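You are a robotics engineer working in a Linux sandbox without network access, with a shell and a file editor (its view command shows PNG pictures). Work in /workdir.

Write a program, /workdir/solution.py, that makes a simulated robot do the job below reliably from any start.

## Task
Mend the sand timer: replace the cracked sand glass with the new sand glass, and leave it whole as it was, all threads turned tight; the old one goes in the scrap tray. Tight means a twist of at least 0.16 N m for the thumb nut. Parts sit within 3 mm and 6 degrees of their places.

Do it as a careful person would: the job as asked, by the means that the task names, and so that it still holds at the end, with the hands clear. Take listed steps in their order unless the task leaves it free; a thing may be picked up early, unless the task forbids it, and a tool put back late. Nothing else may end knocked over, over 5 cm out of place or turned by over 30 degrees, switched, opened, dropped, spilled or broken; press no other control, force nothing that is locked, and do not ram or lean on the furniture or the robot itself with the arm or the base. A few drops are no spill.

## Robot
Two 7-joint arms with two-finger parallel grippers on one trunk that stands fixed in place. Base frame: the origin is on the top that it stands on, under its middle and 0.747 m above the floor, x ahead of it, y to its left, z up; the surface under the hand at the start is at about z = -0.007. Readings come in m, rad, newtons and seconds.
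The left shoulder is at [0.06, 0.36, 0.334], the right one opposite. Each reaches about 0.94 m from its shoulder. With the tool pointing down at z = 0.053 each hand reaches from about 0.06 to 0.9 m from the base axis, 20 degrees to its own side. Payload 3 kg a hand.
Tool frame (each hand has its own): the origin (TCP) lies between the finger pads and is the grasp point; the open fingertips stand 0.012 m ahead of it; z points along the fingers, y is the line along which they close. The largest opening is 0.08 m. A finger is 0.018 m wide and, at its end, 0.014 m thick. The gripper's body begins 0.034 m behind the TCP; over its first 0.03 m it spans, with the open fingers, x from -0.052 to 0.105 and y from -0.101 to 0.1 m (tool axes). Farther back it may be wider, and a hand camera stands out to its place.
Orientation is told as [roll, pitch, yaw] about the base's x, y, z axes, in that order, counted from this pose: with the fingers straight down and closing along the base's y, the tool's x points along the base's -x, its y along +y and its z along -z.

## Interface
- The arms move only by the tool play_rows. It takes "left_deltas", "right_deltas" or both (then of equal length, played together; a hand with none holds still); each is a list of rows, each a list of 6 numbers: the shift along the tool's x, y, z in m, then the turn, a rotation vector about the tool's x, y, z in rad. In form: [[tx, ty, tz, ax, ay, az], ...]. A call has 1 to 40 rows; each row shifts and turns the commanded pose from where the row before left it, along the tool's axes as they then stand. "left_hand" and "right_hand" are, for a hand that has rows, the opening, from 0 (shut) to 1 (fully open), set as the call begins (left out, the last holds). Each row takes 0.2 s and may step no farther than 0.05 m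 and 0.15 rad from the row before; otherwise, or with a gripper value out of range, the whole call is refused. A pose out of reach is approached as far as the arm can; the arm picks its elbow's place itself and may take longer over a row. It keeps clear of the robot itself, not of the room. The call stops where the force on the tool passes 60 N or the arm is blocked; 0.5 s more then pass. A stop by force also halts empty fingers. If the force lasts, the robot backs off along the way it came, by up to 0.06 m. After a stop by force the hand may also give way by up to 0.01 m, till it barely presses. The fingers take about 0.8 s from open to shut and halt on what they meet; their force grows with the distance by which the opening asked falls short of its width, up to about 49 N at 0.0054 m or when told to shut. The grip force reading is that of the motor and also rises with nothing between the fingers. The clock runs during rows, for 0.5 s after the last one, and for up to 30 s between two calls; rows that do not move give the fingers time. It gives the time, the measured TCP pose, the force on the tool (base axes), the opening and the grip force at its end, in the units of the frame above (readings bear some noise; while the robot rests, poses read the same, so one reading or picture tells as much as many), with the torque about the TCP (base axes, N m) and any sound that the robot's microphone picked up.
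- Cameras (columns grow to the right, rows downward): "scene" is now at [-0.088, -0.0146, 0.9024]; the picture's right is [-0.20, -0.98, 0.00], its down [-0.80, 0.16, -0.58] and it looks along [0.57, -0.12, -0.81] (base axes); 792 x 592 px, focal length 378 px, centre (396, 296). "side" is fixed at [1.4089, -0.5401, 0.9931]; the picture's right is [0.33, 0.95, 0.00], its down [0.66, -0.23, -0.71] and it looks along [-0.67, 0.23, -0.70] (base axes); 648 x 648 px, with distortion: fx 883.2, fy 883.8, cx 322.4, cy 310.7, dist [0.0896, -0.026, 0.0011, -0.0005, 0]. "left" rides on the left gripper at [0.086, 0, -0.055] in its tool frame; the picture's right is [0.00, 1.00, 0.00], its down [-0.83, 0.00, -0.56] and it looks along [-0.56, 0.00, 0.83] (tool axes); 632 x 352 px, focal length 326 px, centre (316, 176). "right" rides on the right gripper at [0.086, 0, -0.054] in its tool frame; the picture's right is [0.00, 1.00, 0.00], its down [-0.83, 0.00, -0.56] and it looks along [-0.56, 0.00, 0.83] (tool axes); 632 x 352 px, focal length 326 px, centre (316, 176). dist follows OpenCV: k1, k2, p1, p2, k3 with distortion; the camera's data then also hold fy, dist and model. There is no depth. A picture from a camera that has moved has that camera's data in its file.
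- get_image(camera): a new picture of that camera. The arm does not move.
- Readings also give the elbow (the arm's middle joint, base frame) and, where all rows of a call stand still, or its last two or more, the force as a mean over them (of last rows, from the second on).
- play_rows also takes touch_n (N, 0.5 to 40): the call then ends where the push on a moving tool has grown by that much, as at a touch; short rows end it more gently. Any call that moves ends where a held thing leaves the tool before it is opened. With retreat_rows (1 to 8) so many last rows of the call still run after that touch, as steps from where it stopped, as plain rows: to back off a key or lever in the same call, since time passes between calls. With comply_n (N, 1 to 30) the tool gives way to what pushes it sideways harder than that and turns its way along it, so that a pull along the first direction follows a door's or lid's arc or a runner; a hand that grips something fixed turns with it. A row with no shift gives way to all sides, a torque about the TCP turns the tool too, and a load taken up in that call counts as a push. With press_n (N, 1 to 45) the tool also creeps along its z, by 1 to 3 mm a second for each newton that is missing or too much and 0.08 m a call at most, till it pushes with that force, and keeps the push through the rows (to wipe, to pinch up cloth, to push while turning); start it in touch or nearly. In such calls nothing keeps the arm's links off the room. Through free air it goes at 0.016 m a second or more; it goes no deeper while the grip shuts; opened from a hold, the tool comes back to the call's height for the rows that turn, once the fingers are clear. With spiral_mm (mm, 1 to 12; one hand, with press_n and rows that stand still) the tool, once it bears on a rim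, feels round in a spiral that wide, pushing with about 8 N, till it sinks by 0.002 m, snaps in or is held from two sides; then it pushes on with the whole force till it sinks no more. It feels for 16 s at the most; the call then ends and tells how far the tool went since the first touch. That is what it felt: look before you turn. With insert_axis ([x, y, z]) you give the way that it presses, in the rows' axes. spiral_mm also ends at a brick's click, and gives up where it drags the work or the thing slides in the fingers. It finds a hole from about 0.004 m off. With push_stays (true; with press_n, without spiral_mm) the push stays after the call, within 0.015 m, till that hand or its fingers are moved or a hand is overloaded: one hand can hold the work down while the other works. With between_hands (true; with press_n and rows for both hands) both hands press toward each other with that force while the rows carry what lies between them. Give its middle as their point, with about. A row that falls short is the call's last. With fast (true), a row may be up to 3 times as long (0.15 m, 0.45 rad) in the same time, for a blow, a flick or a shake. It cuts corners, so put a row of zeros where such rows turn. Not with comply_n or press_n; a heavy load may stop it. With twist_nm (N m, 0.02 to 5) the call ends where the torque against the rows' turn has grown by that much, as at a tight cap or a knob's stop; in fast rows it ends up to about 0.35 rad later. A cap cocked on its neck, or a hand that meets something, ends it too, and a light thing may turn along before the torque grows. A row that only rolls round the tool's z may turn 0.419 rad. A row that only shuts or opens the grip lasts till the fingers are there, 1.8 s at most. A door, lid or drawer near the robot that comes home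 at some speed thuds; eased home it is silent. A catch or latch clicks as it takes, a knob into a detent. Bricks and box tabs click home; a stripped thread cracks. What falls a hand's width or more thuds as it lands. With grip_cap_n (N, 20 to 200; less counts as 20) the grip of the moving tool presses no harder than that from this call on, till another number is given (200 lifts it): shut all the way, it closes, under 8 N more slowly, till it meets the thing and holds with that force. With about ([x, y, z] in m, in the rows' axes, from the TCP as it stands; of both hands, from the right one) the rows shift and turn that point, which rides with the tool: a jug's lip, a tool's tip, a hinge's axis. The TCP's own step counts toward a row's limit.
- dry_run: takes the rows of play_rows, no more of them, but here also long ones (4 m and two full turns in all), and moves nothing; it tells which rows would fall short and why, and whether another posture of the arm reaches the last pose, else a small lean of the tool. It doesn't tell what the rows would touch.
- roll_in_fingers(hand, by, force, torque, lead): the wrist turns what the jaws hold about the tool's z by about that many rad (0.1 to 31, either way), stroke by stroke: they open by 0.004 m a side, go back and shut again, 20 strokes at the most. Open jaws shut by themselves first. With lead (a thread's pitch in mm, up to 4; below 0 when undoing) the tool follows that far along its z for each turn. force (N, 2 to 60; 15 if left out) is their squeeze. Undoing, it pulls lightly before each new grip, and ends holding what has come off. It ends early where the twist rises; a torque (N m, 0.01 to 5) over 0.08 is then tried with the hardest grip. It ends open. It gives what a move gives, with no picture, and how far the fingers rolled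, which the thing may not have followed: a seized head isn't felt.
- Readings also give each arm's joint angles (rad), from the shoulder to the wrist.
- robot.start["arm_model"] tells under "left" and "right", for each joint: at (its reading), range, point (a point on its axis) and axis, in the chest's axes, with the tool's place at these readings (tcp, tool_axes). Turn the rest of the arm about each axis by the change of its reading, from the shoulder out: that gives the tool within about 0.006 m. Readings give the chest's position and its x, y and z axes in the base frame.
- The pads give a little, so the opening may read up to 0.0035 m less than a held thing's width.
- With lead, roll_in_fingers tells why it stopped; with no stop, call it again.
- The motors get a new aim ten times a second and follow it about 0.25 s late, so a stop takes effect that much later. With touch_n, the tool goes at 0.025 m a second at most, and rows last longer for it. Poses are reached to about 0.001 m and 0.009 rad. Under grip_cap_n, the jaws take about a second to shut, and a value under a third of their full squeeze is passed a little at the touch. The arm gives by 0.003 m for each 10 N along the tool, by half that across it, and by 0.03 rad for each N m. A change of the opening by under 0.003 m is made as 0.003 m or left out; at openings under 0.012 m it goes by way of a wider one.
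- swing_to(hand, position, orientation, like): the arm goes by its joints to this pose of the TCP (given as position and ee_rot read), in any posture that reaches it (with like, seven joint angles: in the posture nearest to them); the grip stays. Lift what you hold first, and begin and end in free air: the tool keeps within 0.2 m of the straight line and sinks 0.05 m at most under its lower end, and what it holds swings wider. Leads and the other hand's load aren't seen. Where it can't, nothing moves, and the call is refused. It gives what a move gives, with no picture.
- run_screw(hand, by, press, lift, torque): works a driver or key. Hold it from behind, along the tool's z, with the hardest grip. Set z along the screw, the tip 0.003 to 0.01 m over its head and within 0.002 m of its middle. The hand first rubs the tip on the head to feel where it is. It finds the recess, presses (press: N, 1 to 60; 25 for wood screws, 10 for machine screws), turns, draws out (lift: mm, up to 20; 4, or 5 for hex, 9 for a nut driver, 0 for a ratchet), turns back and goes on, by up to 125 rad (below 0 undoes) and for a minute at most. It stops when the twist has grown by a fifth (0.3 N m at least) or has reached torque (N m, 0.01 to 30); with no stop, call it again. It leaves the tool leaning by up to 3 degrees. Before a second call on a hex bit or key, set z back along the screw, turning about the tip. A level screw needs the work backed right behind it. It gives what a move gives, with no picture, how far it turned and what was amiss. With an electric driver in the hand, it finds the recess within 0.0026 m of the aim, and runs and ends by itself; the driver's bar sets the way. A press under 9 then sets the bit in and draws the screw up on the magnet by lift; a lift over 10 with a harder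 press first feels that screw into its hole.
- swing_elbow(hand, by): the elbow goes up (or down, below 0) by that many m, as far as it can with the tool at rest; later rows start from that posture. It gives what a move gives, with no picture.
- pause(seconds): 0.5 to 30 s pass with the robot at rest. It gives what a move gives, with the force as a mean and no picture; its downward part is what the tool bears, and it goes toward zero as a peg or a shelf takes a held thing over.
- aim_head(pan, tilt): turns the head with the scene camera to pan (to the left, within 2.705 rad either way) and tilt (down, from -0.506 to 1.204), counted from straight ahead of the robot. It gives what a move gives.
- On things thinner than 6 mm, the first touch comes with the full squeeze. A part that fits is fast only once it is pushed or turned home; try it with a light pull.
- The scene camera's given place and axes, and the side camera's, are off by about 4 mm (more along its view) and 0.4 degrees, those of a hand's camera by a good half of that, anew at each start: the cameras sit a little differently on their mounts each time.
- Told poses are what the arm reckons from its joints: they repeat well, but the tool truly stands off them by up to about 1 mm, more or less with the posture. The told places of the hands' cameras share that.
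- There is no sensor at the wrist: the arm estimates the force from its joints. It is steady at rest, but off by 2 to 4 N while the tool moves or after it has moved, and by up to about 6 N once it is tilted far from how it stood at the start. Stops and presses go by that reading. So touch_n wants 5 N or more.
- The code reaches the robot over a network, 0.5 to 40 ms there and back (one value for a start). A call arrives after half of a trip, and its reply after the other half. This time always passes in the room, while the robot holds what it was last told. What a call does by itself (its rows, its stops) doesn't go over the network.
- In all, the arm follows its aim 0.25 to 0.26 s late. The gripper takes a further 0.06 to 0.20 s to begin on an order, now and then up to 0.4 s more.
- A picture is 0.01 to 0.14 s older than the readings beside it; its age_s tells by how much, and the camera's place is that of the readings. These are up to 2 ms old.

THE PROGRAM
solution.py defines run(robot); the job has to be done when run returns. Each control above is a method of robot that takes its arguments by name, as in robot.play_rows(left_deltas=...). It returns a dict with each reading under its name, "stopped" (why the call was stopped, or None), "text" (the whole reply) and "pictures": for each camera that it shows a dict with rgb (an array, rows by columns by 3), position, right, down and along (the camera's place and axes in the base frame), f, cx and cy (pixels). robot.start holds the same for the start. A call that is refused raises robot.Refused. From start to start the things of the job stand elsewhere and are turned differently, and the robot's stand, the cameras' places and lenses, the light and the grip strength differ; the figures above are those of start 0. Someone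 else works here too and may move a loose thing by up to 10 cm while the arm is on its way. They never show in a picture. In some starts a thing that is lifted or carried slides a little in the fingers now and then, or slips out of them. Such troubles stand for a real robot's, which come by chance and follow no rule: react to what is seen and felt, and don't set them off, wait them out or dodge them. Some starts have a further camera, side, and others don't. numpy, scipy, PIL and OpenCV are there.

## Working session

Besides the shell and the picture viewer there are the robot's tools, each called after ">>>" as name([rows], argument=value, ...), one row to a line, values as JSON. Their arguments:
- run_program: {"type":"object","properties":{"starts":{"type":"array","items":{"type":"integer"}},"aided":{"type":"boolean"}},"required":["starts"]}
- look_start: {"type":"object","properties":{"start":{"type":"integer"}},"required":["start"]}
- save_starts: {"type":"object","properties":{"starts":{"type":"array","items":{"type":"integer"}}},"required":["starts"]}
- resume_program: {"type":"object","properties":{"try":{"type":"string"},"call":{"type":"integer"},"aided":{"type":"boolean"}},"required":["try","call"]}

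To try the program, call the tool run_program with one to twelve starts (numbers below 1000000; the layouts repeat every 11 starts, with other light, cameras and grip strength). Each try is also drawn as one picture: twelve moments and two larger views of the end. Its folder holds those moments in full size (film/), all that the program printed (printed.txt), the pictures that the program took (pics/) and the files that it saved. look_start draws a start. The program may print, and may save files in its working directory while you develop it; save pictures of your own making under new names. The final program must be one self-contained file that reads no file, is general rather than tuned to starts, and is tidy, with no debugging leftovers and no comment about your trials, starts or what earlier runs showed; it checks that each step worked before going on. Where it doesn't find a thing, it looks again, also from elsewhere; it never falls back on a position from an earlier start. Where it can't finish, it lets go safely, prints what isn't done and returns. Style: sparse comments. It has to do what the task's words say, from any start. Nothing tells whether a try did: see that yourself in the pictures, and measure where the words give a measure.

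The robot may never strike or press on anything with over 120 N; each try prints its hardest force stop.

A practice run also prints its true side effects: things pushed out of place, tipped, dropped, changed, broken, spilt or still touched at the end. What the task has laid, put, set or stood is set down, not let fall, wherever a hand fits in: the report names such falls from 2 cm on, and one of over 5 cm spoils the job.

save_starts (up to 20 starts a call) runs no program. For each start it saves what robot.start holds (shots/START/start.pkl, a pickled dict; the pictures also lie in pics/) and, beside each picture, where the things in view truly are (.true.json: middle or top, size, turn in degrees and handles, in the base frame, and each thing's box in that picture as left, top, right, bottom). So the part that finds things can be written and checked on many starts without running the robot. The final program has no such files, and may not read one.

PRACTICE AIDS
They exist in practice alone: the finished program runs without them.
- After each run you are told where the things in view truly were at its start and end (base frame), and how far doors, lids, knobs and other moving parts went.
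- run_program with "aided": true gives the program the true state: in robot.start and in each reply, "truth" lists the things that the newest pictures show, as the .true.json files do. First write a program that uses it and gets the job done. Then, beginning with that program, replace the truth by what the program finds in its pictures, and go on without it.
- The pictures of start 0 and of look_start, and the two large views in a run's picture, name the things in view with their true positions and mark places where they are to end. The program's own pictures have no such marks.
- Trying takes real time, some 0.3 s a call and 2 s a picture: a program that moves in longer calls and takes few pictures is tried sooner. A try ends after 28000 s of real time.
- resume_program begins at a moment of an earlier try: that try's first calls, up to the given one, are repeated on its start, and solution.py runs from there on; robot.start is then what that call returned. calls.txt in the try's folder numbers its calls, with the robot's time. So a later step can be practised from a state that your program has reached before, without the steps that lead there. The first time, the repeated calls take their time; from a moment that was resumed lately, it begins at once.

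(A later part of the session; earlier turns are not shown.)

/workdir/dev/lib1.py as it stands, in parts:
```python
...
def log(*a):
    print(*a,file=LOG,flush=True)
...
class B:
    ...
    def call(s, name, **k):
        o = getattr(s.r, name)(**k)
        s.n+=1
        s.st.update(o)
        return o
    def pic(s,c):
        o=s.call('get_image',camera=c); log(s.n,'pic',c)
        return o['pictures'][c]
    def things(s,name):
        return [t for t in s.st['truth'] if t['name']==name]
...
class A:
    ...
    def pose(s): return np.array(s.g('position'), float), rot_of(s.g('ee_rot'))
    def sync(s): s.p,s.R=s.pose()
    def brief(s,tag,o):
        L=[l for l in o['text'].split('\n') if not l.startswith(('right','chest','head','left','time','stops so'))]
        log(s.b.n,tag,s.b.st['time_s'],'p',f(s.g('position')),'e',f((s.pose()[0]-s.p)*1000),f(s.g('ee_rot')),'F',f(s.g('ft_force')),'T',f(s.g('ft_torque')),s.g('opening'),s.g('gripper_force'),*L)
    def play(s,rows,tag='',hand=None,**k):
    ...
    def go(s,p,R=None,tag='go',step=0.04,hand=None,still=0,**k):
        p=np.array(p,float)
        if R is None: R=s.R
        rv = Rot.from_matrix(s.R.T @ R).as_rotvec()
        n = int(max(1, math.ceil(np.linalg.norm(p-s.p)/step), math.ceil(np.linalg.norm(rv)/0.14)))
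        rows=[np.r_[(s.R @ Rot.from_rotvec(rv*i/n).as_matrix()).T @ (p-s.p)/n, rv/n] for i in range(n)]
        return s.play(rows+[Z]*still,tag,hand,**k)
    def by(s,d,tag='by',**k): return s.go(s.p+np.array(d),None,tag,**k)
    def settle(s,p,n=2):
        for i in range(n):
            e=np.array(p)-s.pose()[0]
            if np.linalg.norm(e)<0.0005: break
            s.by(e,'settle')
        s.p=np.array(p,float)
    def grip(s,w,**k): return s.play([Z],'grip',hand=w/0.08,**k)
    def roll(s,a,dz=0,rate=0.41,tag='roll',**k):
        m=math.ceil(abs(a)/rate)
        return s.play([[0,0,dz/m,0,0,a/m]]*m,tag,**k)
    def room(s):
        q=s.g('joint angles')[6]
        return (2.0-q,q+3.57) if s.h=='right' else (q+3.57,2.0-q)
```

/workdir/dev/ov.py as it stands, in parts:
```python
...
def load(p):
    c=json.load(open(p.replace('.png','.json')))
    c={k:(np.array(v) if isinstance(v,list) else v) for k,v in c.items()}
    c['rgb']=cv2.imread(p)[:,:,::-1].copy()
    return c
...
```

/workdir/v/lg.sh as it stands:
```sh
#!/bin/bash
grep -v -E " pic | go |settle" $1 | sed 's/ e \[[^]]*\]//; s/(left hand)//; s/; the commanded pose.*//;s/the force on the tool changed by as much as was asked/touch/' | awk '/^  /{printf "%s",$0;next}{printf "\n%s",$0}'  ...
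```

View /workdir/v/a.png

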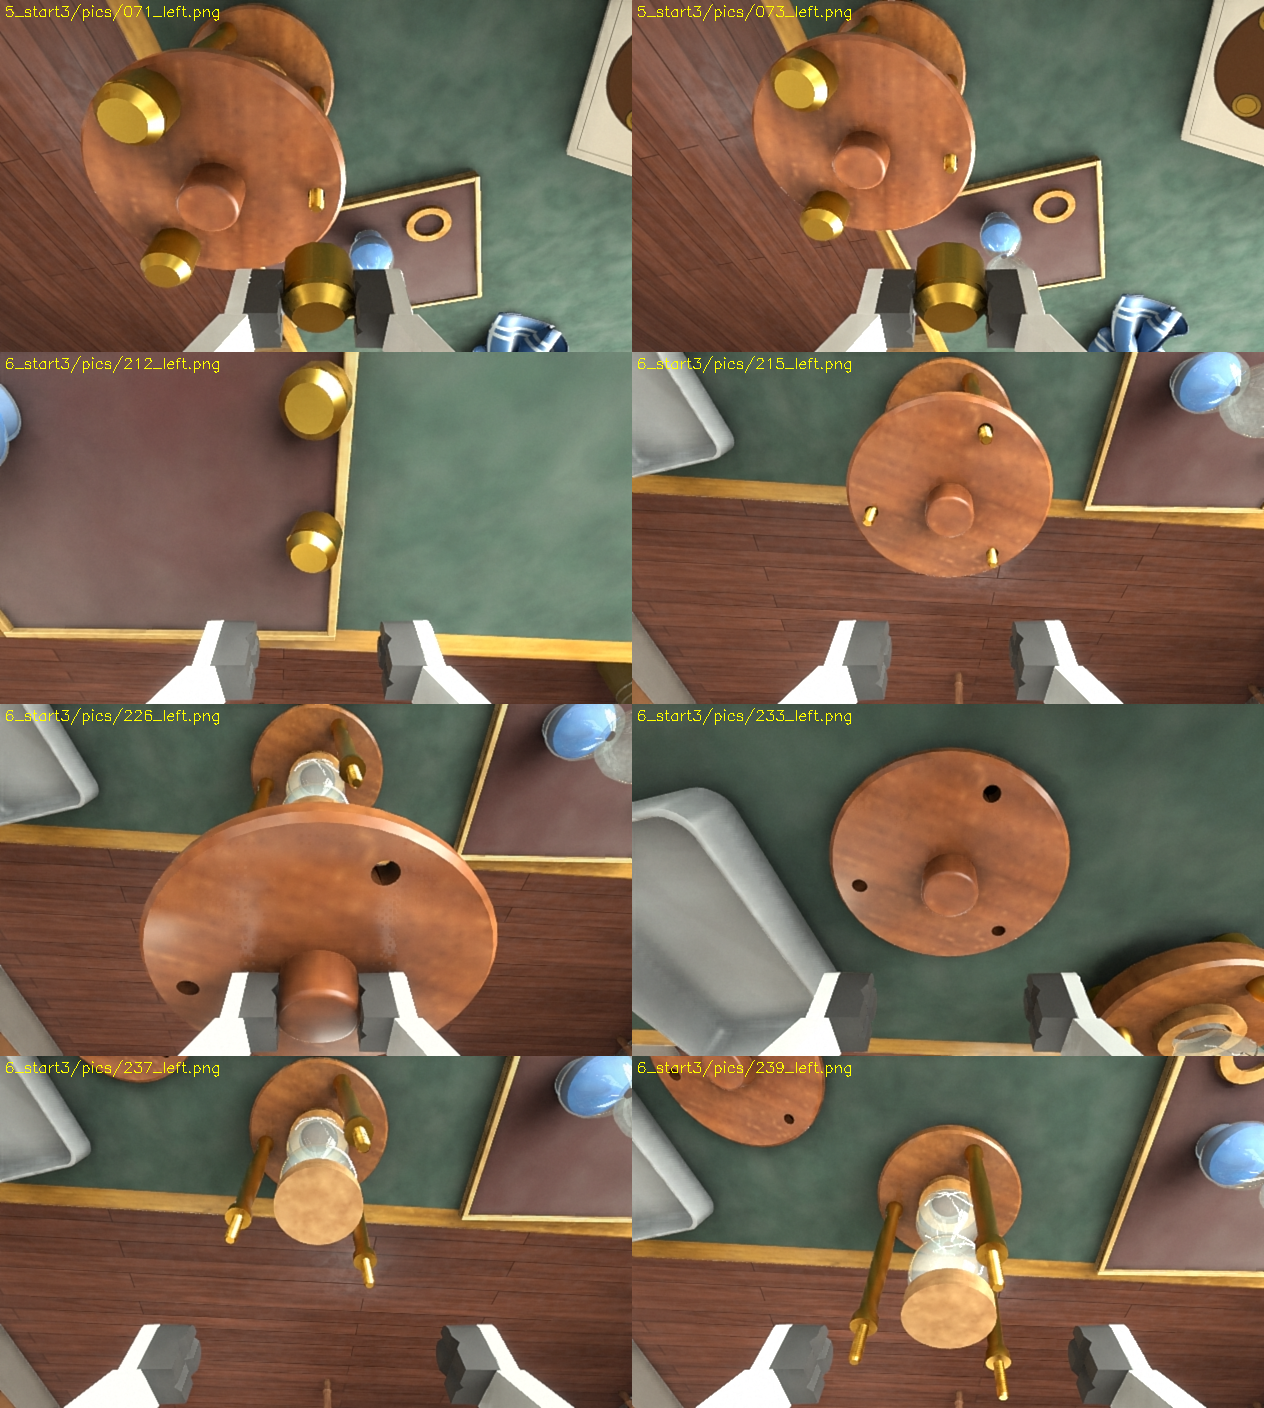

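```bash
cd /workdir; python3 - <<'E'
import json,glob,pickle,numpy as np
for s in range(20):
    d=pickle.load(open(f'shots/{s}/start.pkl','rb'))
    P=d['pictures']
    T={}
    for f in glob.glob(f'shots/{s}/pics/*.true.json'):
        for t in json.load(open(f))['things']: T.setdefault(t['name'],t)
    print(s,' '.join('%s:%s f%.0f%s'%(k,v['rgb'].shape[:2],v['f'],' D' if 'dist' in v else '') for k,v in P.items()), [T[n]['size'] for n in('timer frame','new sand glass','thumb nut')],T['new sand glass']['tilt'])
print(P['scene'].keys())
for s in range(11):
    T={}
    for f in glob.glob(f'shots/{s}/pics/*.true.json'):
        for t in json.load(open(f))['things']: T.setdefault(t['name'],t)
    d=pickle.load(open(f'shots/{s}/start.pkl','rb'))
    print(s,' | '.join('%s %s y%s'%(n[:8],T[n].get('centre',T[n].get('top'))[:2],T[n]['yaw']) for n in('timer frame','new sand glass','scrap tray','spares board','timer leaflet','polishing cloth') if n in T),d['left_position'],d['right_position'])
E
```

```text
0 scene:(592, 792) f378 right:(352, 632) f326 left:(352, 632) f326 side:(648, 648) f883 D [[0.116, 0.116, 0.17], [0.047, 0.047, 0.116], [0.024, 0.023, 0.02]] 0
1 scene:(592, 792) f305 right:(352, 632) f326 left:(352, 632) f326 side:(648, 648) f883 D [[0.116, 0.116, 0.17], [0.047, 0.047, 0.116], [0.024, 0.023, 0.02]] 0
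2 scene:(592, 792) f376 right:(352, 632) f326 left:(352, 632) f326 side:(648, 648) f795 D [[0.116, 0.116, 0.17], [0.047, 0.047, 0.116], [0.024, 0.023, 0.02]] 0
3 scene:(592, 792) f302 right:(352, 632) f326 left:(352, 632) f326 side:(648, 648) f703 D [[0.116, 0.116, 0.17], [0.047, 0.047, 0.116], [0.024, 0.023, 0.02]] 0
4 scene:(592, 792) f296 right:(352, 632) f326 left:(352, 632) f326 side:(648, 648) f883 D [[0.116, 0.116, 0.17], [0.047, 0.047, 0.116], [0.024, 0.023, 0.02]] 0
5 scene:(592, 792) f350 right:(352, 632) f326 left:(352, 632) f326 side:(648, 648) f624 D [[0.116, 0.116, 0.17], [0.047, 0.047, 0.116], [0.024, 0.023, 0.02]] 0
6 scene:(592, 792) f336 right:(352, 632) f326 left:(352, 632) f326 side:(648, 648) f660 D [[0.116, 0.116, 0.17], [0.047, 0.047, 0.116], [0.024, 0.023, 0.02]] 0
7 scene:(592, 792) f303 right:(352, 632) f326 left:(352, 632) f326 side:(648, 648) f674 D [[0.116, 0.116, 0.17], [0.047, 0.047, 0.116], [0.024, 0.023, 0.02]] 0
8 scene:(592, 792) f343 right:(352, 632) f326 left:(352, 632) f326 side:(648, 648) f742 D [[0.116, 0.116, 0.17], [0.047, 0.047, 0.116], [0.024, 0.023, 0.02]] 0
9 scene:(592, 792) f363 right:(352, 632) f326 left:(352, 632) f326 side:(648, 648) f726 D [[0.116, 0.116, 0.17], [0.047, 0.047, 0.116], [0.024, 0.023, 0.02]] 0
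10 scene:(592, 792) f366 right:(352, 632) f326 left:(352, 632) f326 side:(648, 648) f883 D [[0.116, 0.116, 0.17], [0.047, 0.047, 0.116], [0.024, 0.023, 0.02]] 0
11 scene:(592, 792) f354 right:(352, 632) f326 left:(352, 632) f326 side:(648, 648) f883 D [[0.116, 0.116, 0.17], [0.047, 0.047, 0.116], [0.024, 0.023, 0.02]] 0
12 scene:(592, 792) f328 right:(352, 632) f326 left:(352, 632) f326 side:(648, 648) f655 D [[0.116, 0.116, 0.17], [0.047, 0.047, 0.116], [0.024, 0.023, 0.02]] 0
13 scene:(592, 792) f336 right:(352, 632) f326 left:(352, 632) f326 side:(648, 648) f871 D [[0.116, 0.116, 0.17], [0.047, 0.047, 0.116], [0.024, 0.023, 0.02]] 0
14 scene:(592, 792) f348 right:(352, 632) f326 left:(352, 632) f326 side:(648, 648) f625 D [[0.116, 0.116, 0.17], [0.047, 0.047, 0.116], [0.024, 0.023, 0.02]] 0
15 scene:(592, 792) f362 right:(352, 632) f326 left:(352, 632) f326 side:(648, 648) f726 D [[0.116, 0.116, 0.17], [0.047, 0.047, 0.116], [0.024, 0.023, 0.02]] 0
16 scene:(592, 792) f328 right:(352, 632) f326 left:(352, 632) f326 side:(648, 648) f883 D [[0.116, 0.116, 0.17], [0.047, 0.047, 0.116], [0.024, 0.023, 0.02]] 0
17 scene:(592, 792) f350 right:(352, 632) f326 left:(352, 632) f326 side:(648, 648) f645 D [[0.116, 0.116, 0.17], [0.047, 0.047, 0.116], [0.024, 0.023, 0.02]] 0
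18 scene:(592, 792) f352 right:(352, 632) f326 left:(352, 632) f326 side:(648, 648) f883 D [[0.116, 0.116, 0.17], [0.047, 0.047, 0.116], [0.024, 0.023, 0.02]] 0
19 scene:(592, 792) f357 right:(352, 632) f326 left:(352, 632) f326 side:(648, 648) f761 D [[0.116, 0.116, 0.17], [0.047, 0.047, 0.116], [0.024, 0.023, 0.02]] 0
dict_keys(['position', 'right', 'down', 'along', 'f', 'cx', 'cy', 'age_s', 'rgb'])
0 timer fr [0.501, -0.275] y107.0 | new sand [0.351, 0.007] y42.0 | scrap tr [0.726, -0.397] y141.0 | timer le [0.331, -0.377] y131.0 [0.5757, -0.0013, 0.4093] [0.4225, -0.4498, 0.4028]
1 timer fr [0.441, -0.2] y115.0 | new sand [0.322, -0.063] y76.0 | scrap tr [0.67, -0.399] y137.0 [0.55, -0.0342, 0.3791] [0.6944, -0.3597, 0.3794]
2 timer fr [0.363, 0.07] y110.0 | new sand [0.436, 0.281] y-157.0 | scrap tr [0.39, -0.261] y54.0 | spares b [0.472, 0.321] y75.0 [0.5281, 0.296, 0.433] [0.5469, -0.2235, 0.3383]
3 timer fr [0.544, 0.058] y61.0 | new sand [0.501, 0.269] y-107.0 | scrap tr [0.497, -0.222] y103.0 | spares b [0.509, 0.312] y89.0 [0.5632, 0.2363, 0.3783] [0.5986, -0.2106, 0.3508]
4 timer fr [0.36, 0.055] y123.0 | new sand [0.419, 0.228] y56.0 | scrap tr [0.414, -0.284] y112.0 | spares b [0.439, 0.283] y97.0 [0.5724, 0.2013, 0.3685] [0.4886, -0.2112, 0.3368]
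5 timer fr [0.472, -0.207] y170.0 | new sand [0.343, 0.012] y110.0 | scrap tr [0.754, -0.347] y108.0 | spares b [0.354, 0.063] y112.0 | timer le [0.278, -0.292] y137.0 [0.4842, -0.0235, 0.4136] [0.4843, -0.4571, 0.4149]
6 timer fr [0.425, -0.062] y112.0 | new sand [0.54, 0.219] y4.0 | scrap tr [0.502, -0.276] y67.0 | spares b [0.516, 0.294] y82.0 | timer le [0.192, 0.068] y81.0 [0.5341, 0.0875, 0.3359] [0.4232, -0.2975, 0.3713]
7 timer fr [0.499, 0.13] y133.0 | new sand [0.411, 0.318] y-158.0 | scrap tr [0.49, -0.223] y104.0 | spares b [0.439, 0.363] y88.0 [0.5434, 0.4029, 0.3664] [0.4923, -0.1472, 0.4237]
8 timer fr [0.498, -0.215] y59.0 | new sand [0.362, -0.012] y-26.0 | scrap tr [0.661, -0.448] y126.0 | timer le [0.249, -0.305] y130.0 [0.6034, 0.0019, 0.4258] [0.4419, -0.4392, 0.3765]
9 timer fr [0.448, -0.053] y48.0 | new sand [0.372, 0.283] y82.0 | scrap tr [0.517, -0.245] y63.0 [0.6576, 0.1729, 0.4086] [0.5458, -0.3388, 0.4054]
10 timer fr [0.503, 0.062] y133.0 | new sand [0.433, 0.357] y76.0 | scrap tr [0.514, -0.151] y130.0 [0.4972, 0.2055, 0.3938] [0.5665, -0.1833, 0.3694]
```

```bash
cd /workdir; cat > dev/e8.py <<'E'
def run(robot):
    b=B(robot)
    c=np.array(b.things('timer frame')[0]['centre'])
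    a,o=(b.right,b.left) if c[1]<-0.03 else (b.left,b.right)
    o.go([0.4,0.45 if o is b.left else -0.45,0.42])
    def nut(i):
        t=b.things('thumb nut')[i]; fr=b.things('timer frame')[0]
        log('       nut',f(t['centre']),t['yaw'],t['tilt'],'frame',f(fr['centre']),fr['yaw'],fr['tilt'])
    def C(n,i=0): return np.array(b.things(n)[i]['centre'])
    k=0
    n=C('thumb nut',k)
    a.go([n[0],n[1],0.36]); a.go([n[0],n[1],n[2]+0.07],hand=0.375); b.pic(a.h)
    n=C('thumb nut',k); c=C('timer frame'); z0=n[2]
    u=(c-n); u[2]=0; u/=np.linalg.norm(u)
    a.roll(a.room()[0]-0.1); a.roll(-0.2)
    a.go([n[0],n[1],n[2]+0.02]); a.settle([n[0],n[1],n[2]+0.02])
    a.by([0,0,-0.014],step=0.01)
    a.grip(0); nut(k)
    a.by(u*0.001+[0,0,-0.008],step=0.003,still=3); nut(k)
    for i in range(10):
        a.play([[0,0,0,0,0,-0.01 if i<6 else -0.08]]+[Z]*2,'t'); nut(k)
    a.by(-u*0.001+[0,0,0.008],step=0.003)
    tot=0.4; st=4.31
    for j in range(10):
        a.roll(-st,-0.001*st/6.283); tot+=st; st=4.71
        log('turns',tot/6.283); nut(k)
        if j==9: break
        a.grip(0.030); a.roll(st); a.grip(0)
    a.by([0,0,0.03],step=0.01); nut(k); b.pic(a.h)
    a.sync()
    c=C('timer frame'); y=math.radians(b.things('timer frame')[0]['yaw']+90+120*k)
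    u=-np.array([math.cos(y),math.sin(y),0]); s=c-0.045*u
    off=C('thumb nut',k)-a.pose()[0]; log('off',off,'s',s)
    a.roll(-(a.room()[1]-0.1)); a.roll(0.2)
    off=C('thumb nut',k)-a.pose()[0]; log('off',off,'s',s)
    p=np.array([s[0]-off[0]+0.001,s[1]-off[1],z0+0.013-off[2]]); a.go(p); a.settle(p); nut(k)
    a.by([0,0,-0.012],step=0.002,touch_n=5); nut(k); b.pic(a.h)
    a.by([0,0,-0.001],still=2); nut(k)
    for i in range(4): a.roll(4.71/4,0.00075/4); nut(k)
    a.by([0,0,0.005],'pull',still=2); nut(k)
    a.by([0,0,-0.004]); nut(k)
    for i in range(12):
        a.grip(0.03); a.roll(-(a.room()[1]-0.1)); a.roll(0.2,rate=0.1)
        n=C('thumb nut',k); p=np.array([n[0],n[1],n[2]+0.006]); a.settle(p,1)
        a.grip(0)
        o=a.roll(4.71,0.00075,rate=0.2 if i%2 else 0.4,twist_nm=0.10); nut(k)
        if o['stopped'] and n[2]<z0+0.0015: break
    a.grip(0.03); a.roll(-2.0); a.roll(0.2,rate=0.1); a.grip(0)
    o=b.call('pause',seconds=1); a.brief('pause',o)
    c=C('timer frame'); u=c-C('thumb nut',k); u[2]=0; u/=np.linalg.norm(u)
    a.by(u*0.0012+[0,0,-0.010],step=0.003,still=3); nut(k)
    for i in range(16):
        a.play([[0,0,0,0,0,0.01 if i<8 else 0.03]]+[Z]*2,'t'); nut(k)
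    o=b.call('pause',seconds=2); a.brief('pause',o)
    a.by(-u*0.0012+[0,0,0.010],step=0.003); nut(k)
    a.grip(0.032); a.by([0,0,0.07])
    print('calls',b.n)
E
cat dev/lib1.py dev/e8.py > solution.py
```

```text
(no output)
```

>>> run_program(starts=[0,3,6], aided=true)

```text
start 0: the program ran to its end; ended at 237 s after 172 calls; force stops 0; side effects: none; picture: runs/010_start0/film.png
truly, at the start (base frame, m): timer frame middle [0.501, -0.275, 0.078], turned 107.0 degrees; new sand glass middle [0.351, 0.007, 0.059], turned 42.0 degrees; top plate middle [0.501, -0.275, 0.157], turned 107.0 degrees; thumb nut middle [0.458, -0.288, 0.164], turned 107.0 degrees; thumb nut middle [0.534, -0.306, 0.164], turned 107.0 degrees; thumb nut middle [0.511, -0.232, 0.164], turned 107.0 degrees; cracked sand glass middle [0.501, -0.275, 0.081], turned 107.0 degrees; scrap tray top [0.726, -0.397, -0.003], turned 141.0 degrees; timer leaflet middle [0.331, -0.377, 0.126], turned 131.0 degrees
truly, at the end (base frame, m): timer frame middle [0.503, -0.27, 0.078], turned 103.0 degrees; new sand glass middle [0.351, 0.007, 0.059], turned 42.0 degrees; top plate middle [0.503, -0.27, 0.157], turned 103.0 degrees; thumb nut middle [0.459, -0.28, 0.165], turned 175.0 degrees; thumb nut middle [0.534, -0.303, 0.164], turned 103.0 degrees; thumb nut middle [0.516, -0.227, 0.164], turned 103.0 degrees; cracked sand glass middle [0.503, -0.27, 0.081], turned 103.0 degrees; scrap tray top [0.726, -0.397, -0.003], turned 141.0 degrees; timer leaflet middle [0.331, -0.377, 0.126], turned 131.0 degrees; scrap tray middle [0.726, -0.397, 0.008], turned 141.0 degrees; spares board middle [0.322, 0.069, 0.0], turned 137.0 degrees
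calls 172

start 3: the program ran to its end; ended at 241 s after 171 calls; force stops 0; side effects: none; picture: runs/010_start3/film.png
truly, at the start (base frame, m): timer frame middle [0.544, 0.058, 0.081], turned 61.0 degrees; new sand glass middle [0.501, 0.269, 0.062], turned -107.0 degrees; top plate middle [0.544, 0.058, 0.16], turned 61.0 degrees; thumb nut middle [0.504, 0.079, 0.167], turned 61.0 degrees; thumb nut middle [0.545, 0.013, 0.167], turned 61.0 degrees; thumb nut middle [0.582, 0.081, 0.167], turned 61.0 degrees; cracked sand glass middle [0.544, 0.058, 0.084], turned 61.0 degrees; scrap tray top [0.497, -0.222, 0.0], turned 103.0 degrees; scrap tray middle [0.497, -0.222, 0.011], turned 103.0 degrees; spares board middle [0.509, 0.312, 0.003], turned 89.0 degrees
truly, at the end (base frame, m): timer frame middle [0.546, 0.07, 0.081], turned 71.0 degrees; new sand glass middle [0.501, 0.269, 0.062], turned -107.0 degrees; top plate middle [0.546, 0.07, 0.16], turned 71.0 degrees; thumb nut middle [0.504, 0.084, 0.169], turned 129.0 degrees; thumb nut middle [0.554, 0.025, 0.167], turned 71.0 degrees; thumb nut middle [0.58, 0.099, 0.167], turned 71.0 degrees; cracked sand glass middle [0.546, 0.069, 0.084], turned 70.0 degrees; scrap tray top [0.497, -0.222, 0.0], turned 103.0 degrees; spares board middle [0.509, 0.312, 0.003], turned 89.0 degrees; timer leaflet middle [0.173, 0.021, 0.129], turned 83.0 degrees; scrap tray middle [0.497, -0.222, 0.011], turned 103.0 degrees
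calls 171

start 6: the program ran to its end; ended at 265 s after 173 calls; force stops 0; side effects: none; picture: runs/010_start6/film.png
truly, at the start (base frame, m): timer frame middle [0.425, -0.062, 0.077], turned 112.0 degrees; new sand glass middle [0.54, 0.219, 0.058], turned 4.0 degrees; top plate middle [0.425, -0.062, 0.155], turned 112.0 degrees; thumb nut middle [0.383, -0.079, 0.162], turned 112.0 degrees; thumb nut middle [0.46, -0.089, 0.162], turned 112.0 degrees; thumb nut middle [0.431, -0.017, 0.162], turned 112.0 degrees; cracked sand glass middle [0.425, -0.062, 0.08], turned 112.0 degrees; scrap tray top [0.502, -0.276, -0.004], turned 67.0 degrees; scrap tray middle [0.502, -0.276, 0.007], turned 67.0 degrees; spares board middle [0.516, 0.294, -0.001], turned 82.0 degrees; timer leaflet middle [0.192, 0.068, 0.125], turned 81.0 degrees
truly, at the end (base frame, m): timer frame middle [0.405, -0.116, 0.077], turned 30.0 degrees; new sand glass middle [0.54, 0.219, 0.058], turned 4.0 degrees; top plate middle [0.405, -0.116, 0.155], turned 30.0 degrees; thumb nut middle [0.383, -0.077, 0.162], turned -110.0 degrees; thumb nut middle [0.383, -0.155, 0.162], turned 30.0 degrees; thumb nut middle [0.45, -0.116, 0.162], turned 30.0 degrees; cracked sand glass middle [0.406, -0.116, 0.08], turned 30.0 degrees; scrap tray top [0.502, -0.276, -0.004], turned 67.0 degrees; timer leaflet middle [0.192, 0.068, 0.125], turned 81.0 degrees; scrap tray middle [0.502, -0.276, 0.007], turned 67.0 degrees; polishing cloth middle [0.359, 0.565, 0.019], its own corners [[0.374, 0.549, -0.007], [0.343, 0.658, 0.0], [0.332, 0.507, 0.044], [0.33, 0.448, -0.007]], 19% lying open
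calls 173
```

```bash
cd /workdir; bash v/lg.sh runs/010_start3/log.txt | grep -v -E "^[0-9]+ grip" | sed -E 's/ \[-?[0-9.]+,-?[0-9.]+,-?[0-9.]+\] F/ F/' | cut -c1-200
```

```text
5 roll 7.8 p [0.504,0.0786,0.2364] F [-0.9,-1.5,-0.3] T [0.14,-0.12,-0.01] 0.0299 0.1
6 roll 8.6 p [0.5043,0.079,0.2364] F [-1.4,-1.8,0] T [-0.09,-0.2,0.04] 0.0299 0.0
10 by 12.0 p [0.5041,0.0787,0.1731] F [-1.9,-1,1.3] T [-0.16,-0.29,0.04] 0.0299 0.0
12 by 14.7 p [0.5054,0.0783,0.1727] F [-6.9,3.8,18.9] T [-0.08,-0.31,0.04] 0.0225 63.0 nut [0.505,0.078,0.167] 62.0 0 frame [0.545,0.057,0.081] 62.0 0
13 t 15.8 p [0.5056,0.0779,0.1727] F [-8.6,4.5,19.6] T [-0.4,-0.06,-0.21] 0.0225 63.0 nut [0.505,0.078,0.167] 62.0 0 frame [0.545,0.057,0.081] 62.0 0
14 t 17.0 p [0.5057,0.0777,0.1729] F [-7.9,3.7,18.9] T [-0.5,-0.26,-0.07] 0.0225 62.9 nut [0.505,0.078,0.167] 62.0 0 frame [0.545,0.057,0.081] 62.0 0
15 t 18.1 p [0.5057,0.0777,0.1729] F [-6.1,3.3,18.1] T [-0.57,-0.2,-0.17] 0.0225 63.3 nut [0.505,0.078,0.167] 63.0 0 frame [0.545,0.057,0.081] 62.0 0
16 t 19.3 p [0.5057,0.0777,0.1729] F [-6.7,2.1,18] T [-0.39,-0.47,-0.12] 0.0225 62.8 nut [0.505,0.078,0.167] 64.0 0 frame [0.545,0.057,0.081] 62.0 0
17 t 20.4 p [0.5057,0.0776,0.1729] F [-5.4,2.4,18] T [-0.5,-0.23,-0.15] 0.0225 62.8 nut [0.505,0.078,0.167] 64.0 0 frame [0.545,0.057,0.081] 62.0 0
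18 t 21.6 p [0.5057,0.0776,0.1729] F [-6.6,1.7,17.9] T [-0.25,-0.57,-0.07] 0.0225 62.8 nut [0.505,0.078,0.167] 65.0 0 frame [0.545,0.057,0.081] 62.0 0
19 t 22.7 p [0.5057,0.0776,0.1729] F [-4.6,2,17.9] T [-0.41,-0.08,-0.15] 0.0225 63.4 nut [0.505,0.078,0.167] 70.0 0 frame [0.545,0.057,0.081] 62.0 0
20 t 23.9 p [0.5057,0.0776,0.1729] F [-6.5,2.1,19.3] T [-0.46,-0.16,-0.05] 0.0225 62.8 nut [0.505,0.078,0.167] 74.0 0 frame [0.545,0.057,0.081] 62.0 0
21 t 25.0 p [0.5057,0.0776,0.1729] F [-4.6,1.3,18.4] T [-0.43,-0.16,-0.03] 0.0225 62.5 nut [0.506,0.078,0.167] 79.0 0 frame [0.545,0.057,0.081] 62.0 0
22 t 26.1 p [0.5057,0.0776,0.1729] F [-5.4,2.4,17.5] T [-0.44,-0.33,-0.01] 0.0225 63.0 nut [0.506,0.078,0.167] 83.0 0 frame [0.545,0.057,0.081] 62.0 0
23 by 27.3 p [0.5048,0.0779,0.1727] F [-0.7,-1.1,-0.3] T [-0.62,-0.6,0.02] 0.0225 62.7
24 roll 30.1 p [0.5042,0.079,0.1735] F [0.3,0.1,-0.9] T [-0.14,0.18,0.03] 0.0225 63.3
turns 0.7496418908164889 nut [0.504,0.079,0.167] -29.0 0 frame [0.544,0.058,0.081] 62.0 0
26 roll 34.0 p [0.5042,0.0787,0.174] F [-0.9,0.3,0.6] T [-0.13,-0.25,-0.14] 0.0297 0.0
28 roll 38.7 p [0.504,0.079,0.1747] F [-0.7,-0.5,-0.8] T [-0.1,-0.22,0.04] 0.023 62.6
turns 1.4992837816329778 nut [0.504,0.079,0.168] -120.0 0 frame [0.544,0.058,0.081] 63.0 0
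30 roll 43.5 p [0.5041,0.0792,0.1756] F [0,-0.1,-0.2] T [-0.1,0.06,0.01] 0.0299 0.1
32 roll 47.5 p [0.5043,0.0793,0.176] F [-2.1,-1.7,1] T [0.05,-0.36,0.06] 0.0225 62.8
turns 2.2489256724494666 nut [0.504,0.079,0.169] 150.0 0 frame [0.544,0.059,0.081] 62.0 0
34 roll 51.9 p [0.5045,0.079,0.1765] F [1.6,-0.3,-0.8] T [-0.05,0,0] 0.0306 0.1
36 roll 55.8 p [0.5042,0.0789,0.1773] F [-0.3,-1.3,0.5] T [0.07,-0.1,-0.1] 0.023 62.9
turns 2.9985675632659556 nut [0.504,0.079,0.17] 60.0 0 frame [0.544,0.058,0.081] 63.0 0
38 roll 59.6 p [0.5042,0.0787,0.1778] F [1.4,-0.8,1.8] T [0,-0.04,-0.15] 0.0299 0.0
40 roll 63.5 p [0.504,0.0786,0.1787] F [0.1,0,0.2] T [-0.1,-0.1,0] 0.0225 62.8
turns 3.7482094540824447 nut [0.504,0.079,0.17] -30.0 0 frame [0.544,0.058,0.081] 63.0 0
42 roll 68.0 p [0.5042,0.0796,0.179] F [-0.6,-2.2,-0.2] T [0.18,-0.19,0.04] 0.0306 0.0
44 roll 71.8 p [0.5043,0.0792,0.1797] F [-1.4,0.1,0.6] T [-0.18,-0.37,-0.14] 0.023 62.7
turns 4.497851344898933 nut [0.504,0.079,0.171] -120.0 0 frame [0.544,0.059,0.081] 63.0 0
46 roll 76.2 p [0.504,0.0787,0.1799] F [-1.4,-1,-0.8] T [-0.01,-0.24,0.06] 0.0299 0.0
48 roll 80.2 p [0.5041,0.0793,0.1808] F [0,0.7,-2.1] T [-0.18,-0.08,-0.07] 0.0225 63.2
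turns 5.247493235715422 nut [0.504,0.08,0.172] 151.0 0 frame [0.544,0.059,0.081] 63.0 0
50 roll 84.6 p [0.5041,0.0786,0.1811] F [0.1,-0.9,0] T [0.11,-0.1,-0.05] 0.0306 0.1
52 roll 88.5 p [0.5042,0.0796,0.1819] F [1,-0.8,-1.5] T [-0.1,0.03,0] 0.023 63.4
turns 5.997135126531911 nut [0.504,0.08,0.173] 61.0 0 frame [0.544,0.059,0.081] 63.0 0
54 roll 92.9 p [0.5043,0.0788,0.1825] F [-1.9,-0.2,1.3] T [0,-0.36,-0.08] 0.0299 0.1
56 roll 96.8 p [0.504,0.0792,0.1833] F [1.1,0.4,-0.1] T [-0.14,0.07,-0.03] 0.0223 63.5
turns 6.7467770173484 nut [0.504,0.08,0.173] -29.0 0 frame [0.544,0.059,0.081] 63.0 0
58 roll 100.7 p [0.5044,0.0795,0.1837] F [-1.2,-0.3,-0.1] T [-0.05,-0.27,-0.07] 0.0304 0.0
60 roll 104.5 p [0.5044,0.0791,0.1848] F [-1.5,-0.3,0.3] T [-0.11,-0.17,-0.11] 0.0228 62.8
turns 7.496418908164889 nut [0.504,0.079,0.174] -119.0 0 frame [0.544,0.059,0.081] 63.0 0
61 by 105.7 p [0.5038,0.0794,0.2151] F [-0.3,-0.7,-1.6] T [-0.17,-0.09,-0.12] 0.0228 63.1 nut [0.504,0.079,0.204] -119.0 0 frame [0.544,0.059,0.081] 63.0 0
off [ 0.0002 -0.0004 -0.0111] s [0.50390471 0.07942957 0.081 ]
63 roll 106.8 p [0.5039,0.0788,0.2147] F [-0.9,-1.1,-1.7] T [-0.01,-0.13,0.02] 0.0228 63.1
64 roll 107.6 p [0.5038,0.0795,0.2143] F [-1.7,-0.6,-0.7] T [-0.12,-0.33,-0.01] 0.0228 62.3
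off [ 0.0002 -0.0005 -0.0103] s [0.50390471 0.07942957 0.081 ] nut [0.505,0.081,0.179] -102.0 0 frame [0.544,0.059,0.081] 63.0 0
68 by 111.4 p [0.5038,0.0804,0.1837] F [-2.6,-0.4,0.9] T [0.01,-0.2,0.04] 0.0228 62.9 stopped in row 5 : touch nut [0.504,0.08,0.173] -102.0 0 frame [0.543,0.06,0.081] 63.0 0
70 by 112.6 p [0.5043,0.0802,0.1839] F [-5.3,0.3,4.1] T [-0.05,-0.23,0.04] 0.0228 63.2 nut [0.504,0.08,0.173] -102.0 0 frame [0.544,0.06,0.082] 62.0 0
71 roll 113.7 p [0.5041,0.0806,0.1834] F [-3.7,0.6,4.6] T [-0.1,-0.04,-0.07] 0.0228 63.2 nut [0.504,0.081,0.173] -170.0 0 frame [0.544,0.06,0.081] 62.0 0
72 roll 114.9 p [0.5038,0.0805,0.1831] F [-2.6,-0.9,3.9] T [0.14,-0.36,-0.03] 0.0228 63.1 nut [0.504,0.081,0.172] 123.0 0 frame [0.544,0.06,0.081] 62.0 0
73 roll 116.1 p [0.504,0.0806,0.183] F [-2.9,-0.3,4.2] T [0.12,-0.09,0] 0.0228 63.5 nut [0.504,0.081,0.172] 55.0 0 frame [0.544,0.06,0.081] 62.0 0
74 roll 117.3 p [0.504,0.081,0.1829] F [-3,3,4.5] T [-0.05,-0.24,0.04] 0.0228 63.0 nut [0.504,0.081,0.172] -12.0 0 frame [0.544,0.06,0.081] 62.0 0
75 pull 118.4 p [0.5041,0.0803,0.1842] F [-0.2,-1.1,-9.3] T [0.06,0.08,0] 0.0228 63.0 nut [0.504,0.081,0.173] -12.0 1 frame [0.543,0.06,0.082] 62.0 1
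76 by 119.2 p [0.5041,0.0803,0.1841] F [-3.1,-0.5,0.1] T [0.08,-0.09,-0.04] 0.0228 62.6 nut [0.504,0.08,0.173] -12.0 1 frame [0.543,0.06,0.082] 62.0 1
78 roll 123.7 p [0.5045,0.0808,0.1832] F [-0.8,0.8,0.9] T [-0.21,-0.25,-0.04] 0.0297 0.1
79 roll 124.6 p [0.5045,0.0806,0.183] F [-3,0,0.3] T [-0.22,-0.4,-0.01] 0.0297 0.1
82 roll 127.4 p [0.503,0.0829,0.178] F [-0.2,0,0.7] T [-0.12,-0.23,0.05] 0.0223 62.8 stopped in row 3 : the torque grew by the amount asked nut [0.503,0.083,0.172] 2.0 0 frame [0.546,0.069,0.081] 73.0
84 roll 129.3 p [0.503,0.0829,0.1778] F [0.2,-1.5,0.5] T [0.08,-0.06,-0.08] 0.0304 0.0
85 roll 130.2 p [0.503,0.0829,0.1776] F [-0.1,0,-1.7] T [-0.05,-0.07,-0.02] 0.0304 0.0
87 roll 133.4 p [0.503,0.0828,0.1774] F [-0.3,-2.6,0.4] T [0.21,-0.22,0.04] 0.023 62.9 stopped in row 8 : the torque grew by the amount asked nut [0.503,0.083,0.172] -66.0 0 frame [0.546,0.069,0.081] 
89 roll 136.2 p [0.503,0.0832,0.1769] F [-1.6,-0.9,0.8] T [0.07,-0.38,0.05] 0.0299 0.2
90 roll 137.1 p [0.5029,0.0831,0.1768] F [0.3,-1.1,1.7] T [0.02,-0.04,-0.01] 0.0299 0.0
93 roll 141.7 p [0.5029,0.0826,0.1777] F [0.7,-0.5,1.6] T [-0.08,-0.06,-0.01] 0.023 63.1 stopped in row 7 : the torque grew by the amount asked nut [0.503,0.083,0.171] 175.0 0 frame [0.546,0.069,0.081
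95 roll 144.4 p [0.503,0.0828,0.1778] F [-1.2,-1,1] T [-0.08,-0.22,0.05] 0.0299 0.0
96 roll 145.3 p [0.503,0.0829,0.1778] F [-0.3,-0.5,-0.9] T [-0.1,-0.14,-0.02] 0.0299 0.1
99 roll 147.9 p [0.5027,0.0831,0.1765] F [-0.3,0.5,0.9] T [0.02,-0.16,0.04] 0.0225 63.0 stopped in row 2 : the torque grew by the amount asked nut [0.503,0.083,0.171] 171.0 0 frame [0.546,0.069,0.081]
101 roll 150.1 p [0.5027,0.0832,0.1764] F [0,0,2.4] T [-0.1,-0.07,0.04] 0.0306 0.1
102 roll 151.1 p [0.5027,0.0832,0.1763] F [-1.6,-0.9,-0.6] T [-0.01,-0.27,-0.01] 0.0306 0.0
105 roll 153.7 p [0.5031,0.0832,0.1772] F [-1.5,-2.1,-0.2] T [0.27,-0.35,0.09] 0.0223 63.0 stopped in row 2 : the torque grew by the amount asked nut [0.503,0.083,0.171] 158.0 0 frame [0.546,0.069,0.0
107 roll 156.2 p [0.5031,0.0832,0.177] F [-0.9,0.5,-0.1] T [-0.13,-0.17,0.08] 0.0304 0.1
108 roll 157.1 p [0.5031,0.0833,0.1769] F [-1.6,1,0] T [-0.19,-0.1,-0.04] 0.0304 0.0
110 roll 160.2 p [0.503,0.0829,0.1765] F [-1,0.7,1.7] T [-0.04,-0.27,-0.02] 0.023 62.3 stopped in row 9 : the torque grew by the amount asked nut [0.502,0.083,0.171] 83.0 0 frame [0.545,0.069,0.081] 7
112 roll 162.5 p [0.5032,0.0825,0.1762] F [-0.8,-1.8,1.9] T [0.1,-0.32,-0.11] 0.0299 0.1
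113 roll 163.5 p [0.5029,0.0828,0.1763] F [-0.6,-1.4,3.6] T [0.01,-0.29,0] 0.0299 0.0
116 roll 166.3 p [0.5038,0.0831,0.177] F [-1.2,-0.6,0.3] T [0.01,-0.23,-0.01] 0.023 63.2 stopped in row 4 : the torque grew by the amount asked nut [0.502,0.083,0.171] 44.0 0 frame [0.545,0.069,0.081]
118 roll 168.4 p [0.5038,0.0832,0.1766] F [0.9,-0.8,-0.2] T [-0.01,0.16,-0.04] 0.0301 0.1
119 roll 169.4 p [0.5037,0.0832,0.1766] F [0.6,-1.1,-1.4] T [0.15,-0.04,-0.1] 0.0301 0.2
122 roll 172.5 p [0.5039,0.0821,0.1774] F [-1.5,-0.6,1.1] T [-0.12,-0.19,-0.04] 0.023 62.8 stopped in row 4 : the torque grew by the amount asked nut [0.504,0.082,0.171] 9.0 0 frame [0.547,0.068,0.082
124 roll 174.4 p [0.5037,0.0825,0.178] F [-0.5,-1.5,-0.3] T [-0.02,-0.25,0.02] 0.0299 0.0
125 roll 175.4 p [0.5036,0.0821,0.1775] F [-1.9,-1.9,1.3] T [-0.1,-0.36,0.1] 0.0299 0.0
128 roll 180.0 p [0.5041,0.0822,0.1762] F [-0.6,-0.3,0.1] T [-0.1,-0.01,0.01] 0.023 62.6 nut [0.504,0.082,0.17] 99.0 0 frame [0.547,0.068,0.081] 72.0 0
130 roll 184.4 p [0.5041,0.0821,0.1759] F [0.9,-2.8,-0.7] T [0.06,-0.11,0.03] 0.0301 0.0
131 roll 185.3 p [0.5042,0.0823,0.176] F [-0.6,-0.5,1.6] T [-0.07,-0.16,0.14] 0.0301 0.2
133 roll 192.4 p [0.5043,0.0822,0.1756] F [0.6,-0.9,-2.7] T [-0.01,-0.04,0.06] 0.0223 63.2 nut [0.505,0.082,0.17] -171.0 0 frame [0.547,0.068,0.082] 72.0 0
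135 roll 197.5 p [0.5043,0.0819,0.1758] F [0.5,1.1,1.2] T [-0.14,-0.04,-0.21] 0.0304 0.2
136 roll 198.4 p [0.5045,0.082,0.1761] F [-1,-0.2,0.1] T [-0.13,-0.12,-0.06] 0.0304 0.3
139 roll 201.2 p [0.5032,0.083,0.1749] F [-1.3,-0.4,0.6] T [0.04,-0.18,0.01] 0.023 63.1 stopped in row 3 : the torque grew by the amount asked nut [0.503,0.083,0.169] 156.0 0 frame [0.546,0.069,0.081]
141 roll 203.3 p [0.5033,0.0833,0.1745] F [-1.6,-0.7,-0.1] T [0.06,-0.09,-0.07] 0.0299 0.0
142 roll 204.3 p [0.5033,0.0833,0.1745] F [-1,-2.2,1.6] T [0.27,-0.21,-0.17] 0.0299 0.0
145 roll 207.1 p [0.5033,0.0833,0.1754] F [0.4,0.1,-0.8] T [0.17,0.02,-0.06] 0.023 62.5 stopped in row 2 : the torque grew by the amount asked nut [0.503,0.083,0.169] 150.0 0 frame [0.546,0.069,0.081]
147 roll 211.0 p [0.5033,0.0832,0.1769] F [-0.1,-1.5,0.5] T [0.07,-0.08,-0.08] 0.0301 0.1 stopped in row 4 : the arm was blocked (arm near the robot's body)
148 roll 211.9 p [0.5034,0.0844,0.1768] F [-0.7,-0.3,0.5] T [0.05,-0.09,-0.09] 0.0301 0.1
150 pause 214.4 p [0.5035,0.0846,0.1768] F [0.9,0.5,0.5] T [0.1,-0.05,-0.12] 0.0228 62.8
151 by 216.4 p [0.5042,0.0846,0.1768] F [-9.3,-0.6,24.9] T [0.12,0.07,-0.12] 0.0228 62.8 nut [0.504,0.085,0.169] 146.0 0 frame [0.546,0.069,0.081] 70.0 0
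152 t 217.5 p [0.5042,0.0846,0.1768] F [-9,-0.6,24.8] T [0.13,0.05,-0.13] 0.0228 63.0 nut [0.504,0.085,0.169] 146.0 0 frame [0.546,0.069,0.081] 70.0 0
153 t 218.7 p [0.5042,0.0846,0.1768] F [-6.7,-1.7,24.6] T [0.19,0.04,-0.11] 0.0228 63.0 nut [0.504,0.085,0.169] 146.0 0 frame [0.546,0.069,0.081] 70.0 0
154 t 219.8 p [0.5042,0.0846,0.1768] F [-5.7,-0.6,25.5] T [0.12,0.09,-0.09] 0.0228 62.7 nut [0.504,0.085,0.169] 145.0 0 frame [0.546,0.069,0.081] 70.0 0
155 t 221.0 p [0.5043,0.0847,0.1768] F [-7.3,-0.3,24] T [0.15,-0.12,-0.07] 0.0228 63.3 nut [0.504,0.085,0.169] 144.0 0 frame [0.546,0.069,0.081] 70.0 0
156 t 222.1 p [0.5043,0.0846,0.1768] F [-7.7,0.9,25.3] T [-0.06,-0.23,-0.02] 0.0228 62.4 nut [0.504,0.085,0.169] 144.0 0 frame [0.546,0.069,0.081] 70.0 0
157 t 223.3 p [0.5043,0.0846,0.1768] F [-8.2,0.7,27] T [0.07,-0.07,-0.01] 0.0228 63.2 nut [0.504,0.085,0.169] 143.0 0 frame [0.546,0.069,0.081] 70.0 0
158 t 224.4 p [0.5044,0.0846,0.1768] F [-9.4,-0.5,26.9] T [0.26,-0.33,-0.05] 0.0228 63.5 nut [0.504,0.085,0.169] 143.0 0 frame [0.547,0.069,0.081] 70.0 0
159 t 225.6 p [0.5045,0.0846,0.1768] F [-10.5,0.6,25.1] T [0.26,-0.32,-0.06] 0.0228 63.0 nut [0.504,0.085,0.169] 142.0 0 frame [0.547,0.069,0.081] 70.0 0
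160 t 226.7 p [0.5046,0.0846,0.1768] F [-6.6,-0.8,26.1] T [0.15,-0.01,-0.07] 0.0228 62.5 nut [0.504,0.085,0.169] 141.0 0 frame [0.547,0.069,0.081] 70.0 0
161 t 227.9 p [0.5046,0.0846,0.1768] F [-6.5,-0.7,24.9] T [0.1,0.06,-0.09] 0.0228 63.6 nut [0.504,0.085,0.169] 139.0 0 frame [0.547,0.069,0.081] 70.0 0
162 t 229.0 p [0.5046,0.0846,0.1768] F [-8.1,0.8,25.7] T [-0.06,-0.23,-0.08] 0.0228 62.7 nut [0.504,0.085,0.169] 137.0 0 frame [0.547,0.069,0.081] 70.0 0
163 t 230.2 p [0.5046,0.0846,0.1767] F [-6.2,-0.1,24.9] T [-0.05,0,-0.08] 0.0228 63.3 nut [0.504,0.085,0.169] 136.0 0 frame [0.547,0.069,0.081] 70.0 0
164 t 231.3 p [0.5046,0.0846,0.1767] F [-6.9,-0.2,25.8] T [-0.15,0.01,-0.06] 0.0228 63.2 nut [0.504,0.085,0.169] 134.0 0 frame [0.547,0.069,0.081] 70.0 0
165 t 232.5 p [0.5047,0.0846,0.1767] F [-7.8,-1.8,27.6] T [0.19,-0.26,-0.07] 0.0228 63.0 nut [0.505,0.085,0.169] 132.0 0 frame [0.547,0.069,0.081] 70.0 0
166 t 233.6 p [0.5047,0.0846,0.1767] F [-9.4,-1.9,24.7] T [0.03,-0.19,-0.07] 0.0228 63.1 nut [0.505,0.085,0.169] 131.0 0 frame [0.547,0.069,0.081] 70.0 0
167 t 234.8 p [0.5045,0.0849,0.1764] F [-6.8,-0.7,26.8] T [0.07,-0.02,-0.09] 0.0228 63.3 nut [0.505,0.085,0.169] 129.0 0 frame [0.547,0.069,0.081] 70.0 0
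168 pause 237.3 p [0.5045,0.0849,0.1764] F [-6.6,-0.6,26.8] T [0.03,-0.01,-0.09] 0.0228 62.3
169 by 238.6 p [0.5036,0.0843,0.1767] F [0.5,0.3,2.2] T [-0.04,-0.26,-0.06] 0.0228 62.8 nut [0.504,0.084,0.169] 129.0 0 frame [0.546,0.07,0.081] 71.0 0
171 by 240.7 p [0.5033,0.0846,0.2463] F [0.2,-1.6,1.4] T [0.03,-0.15,0.02] 0.0317 0.0
```

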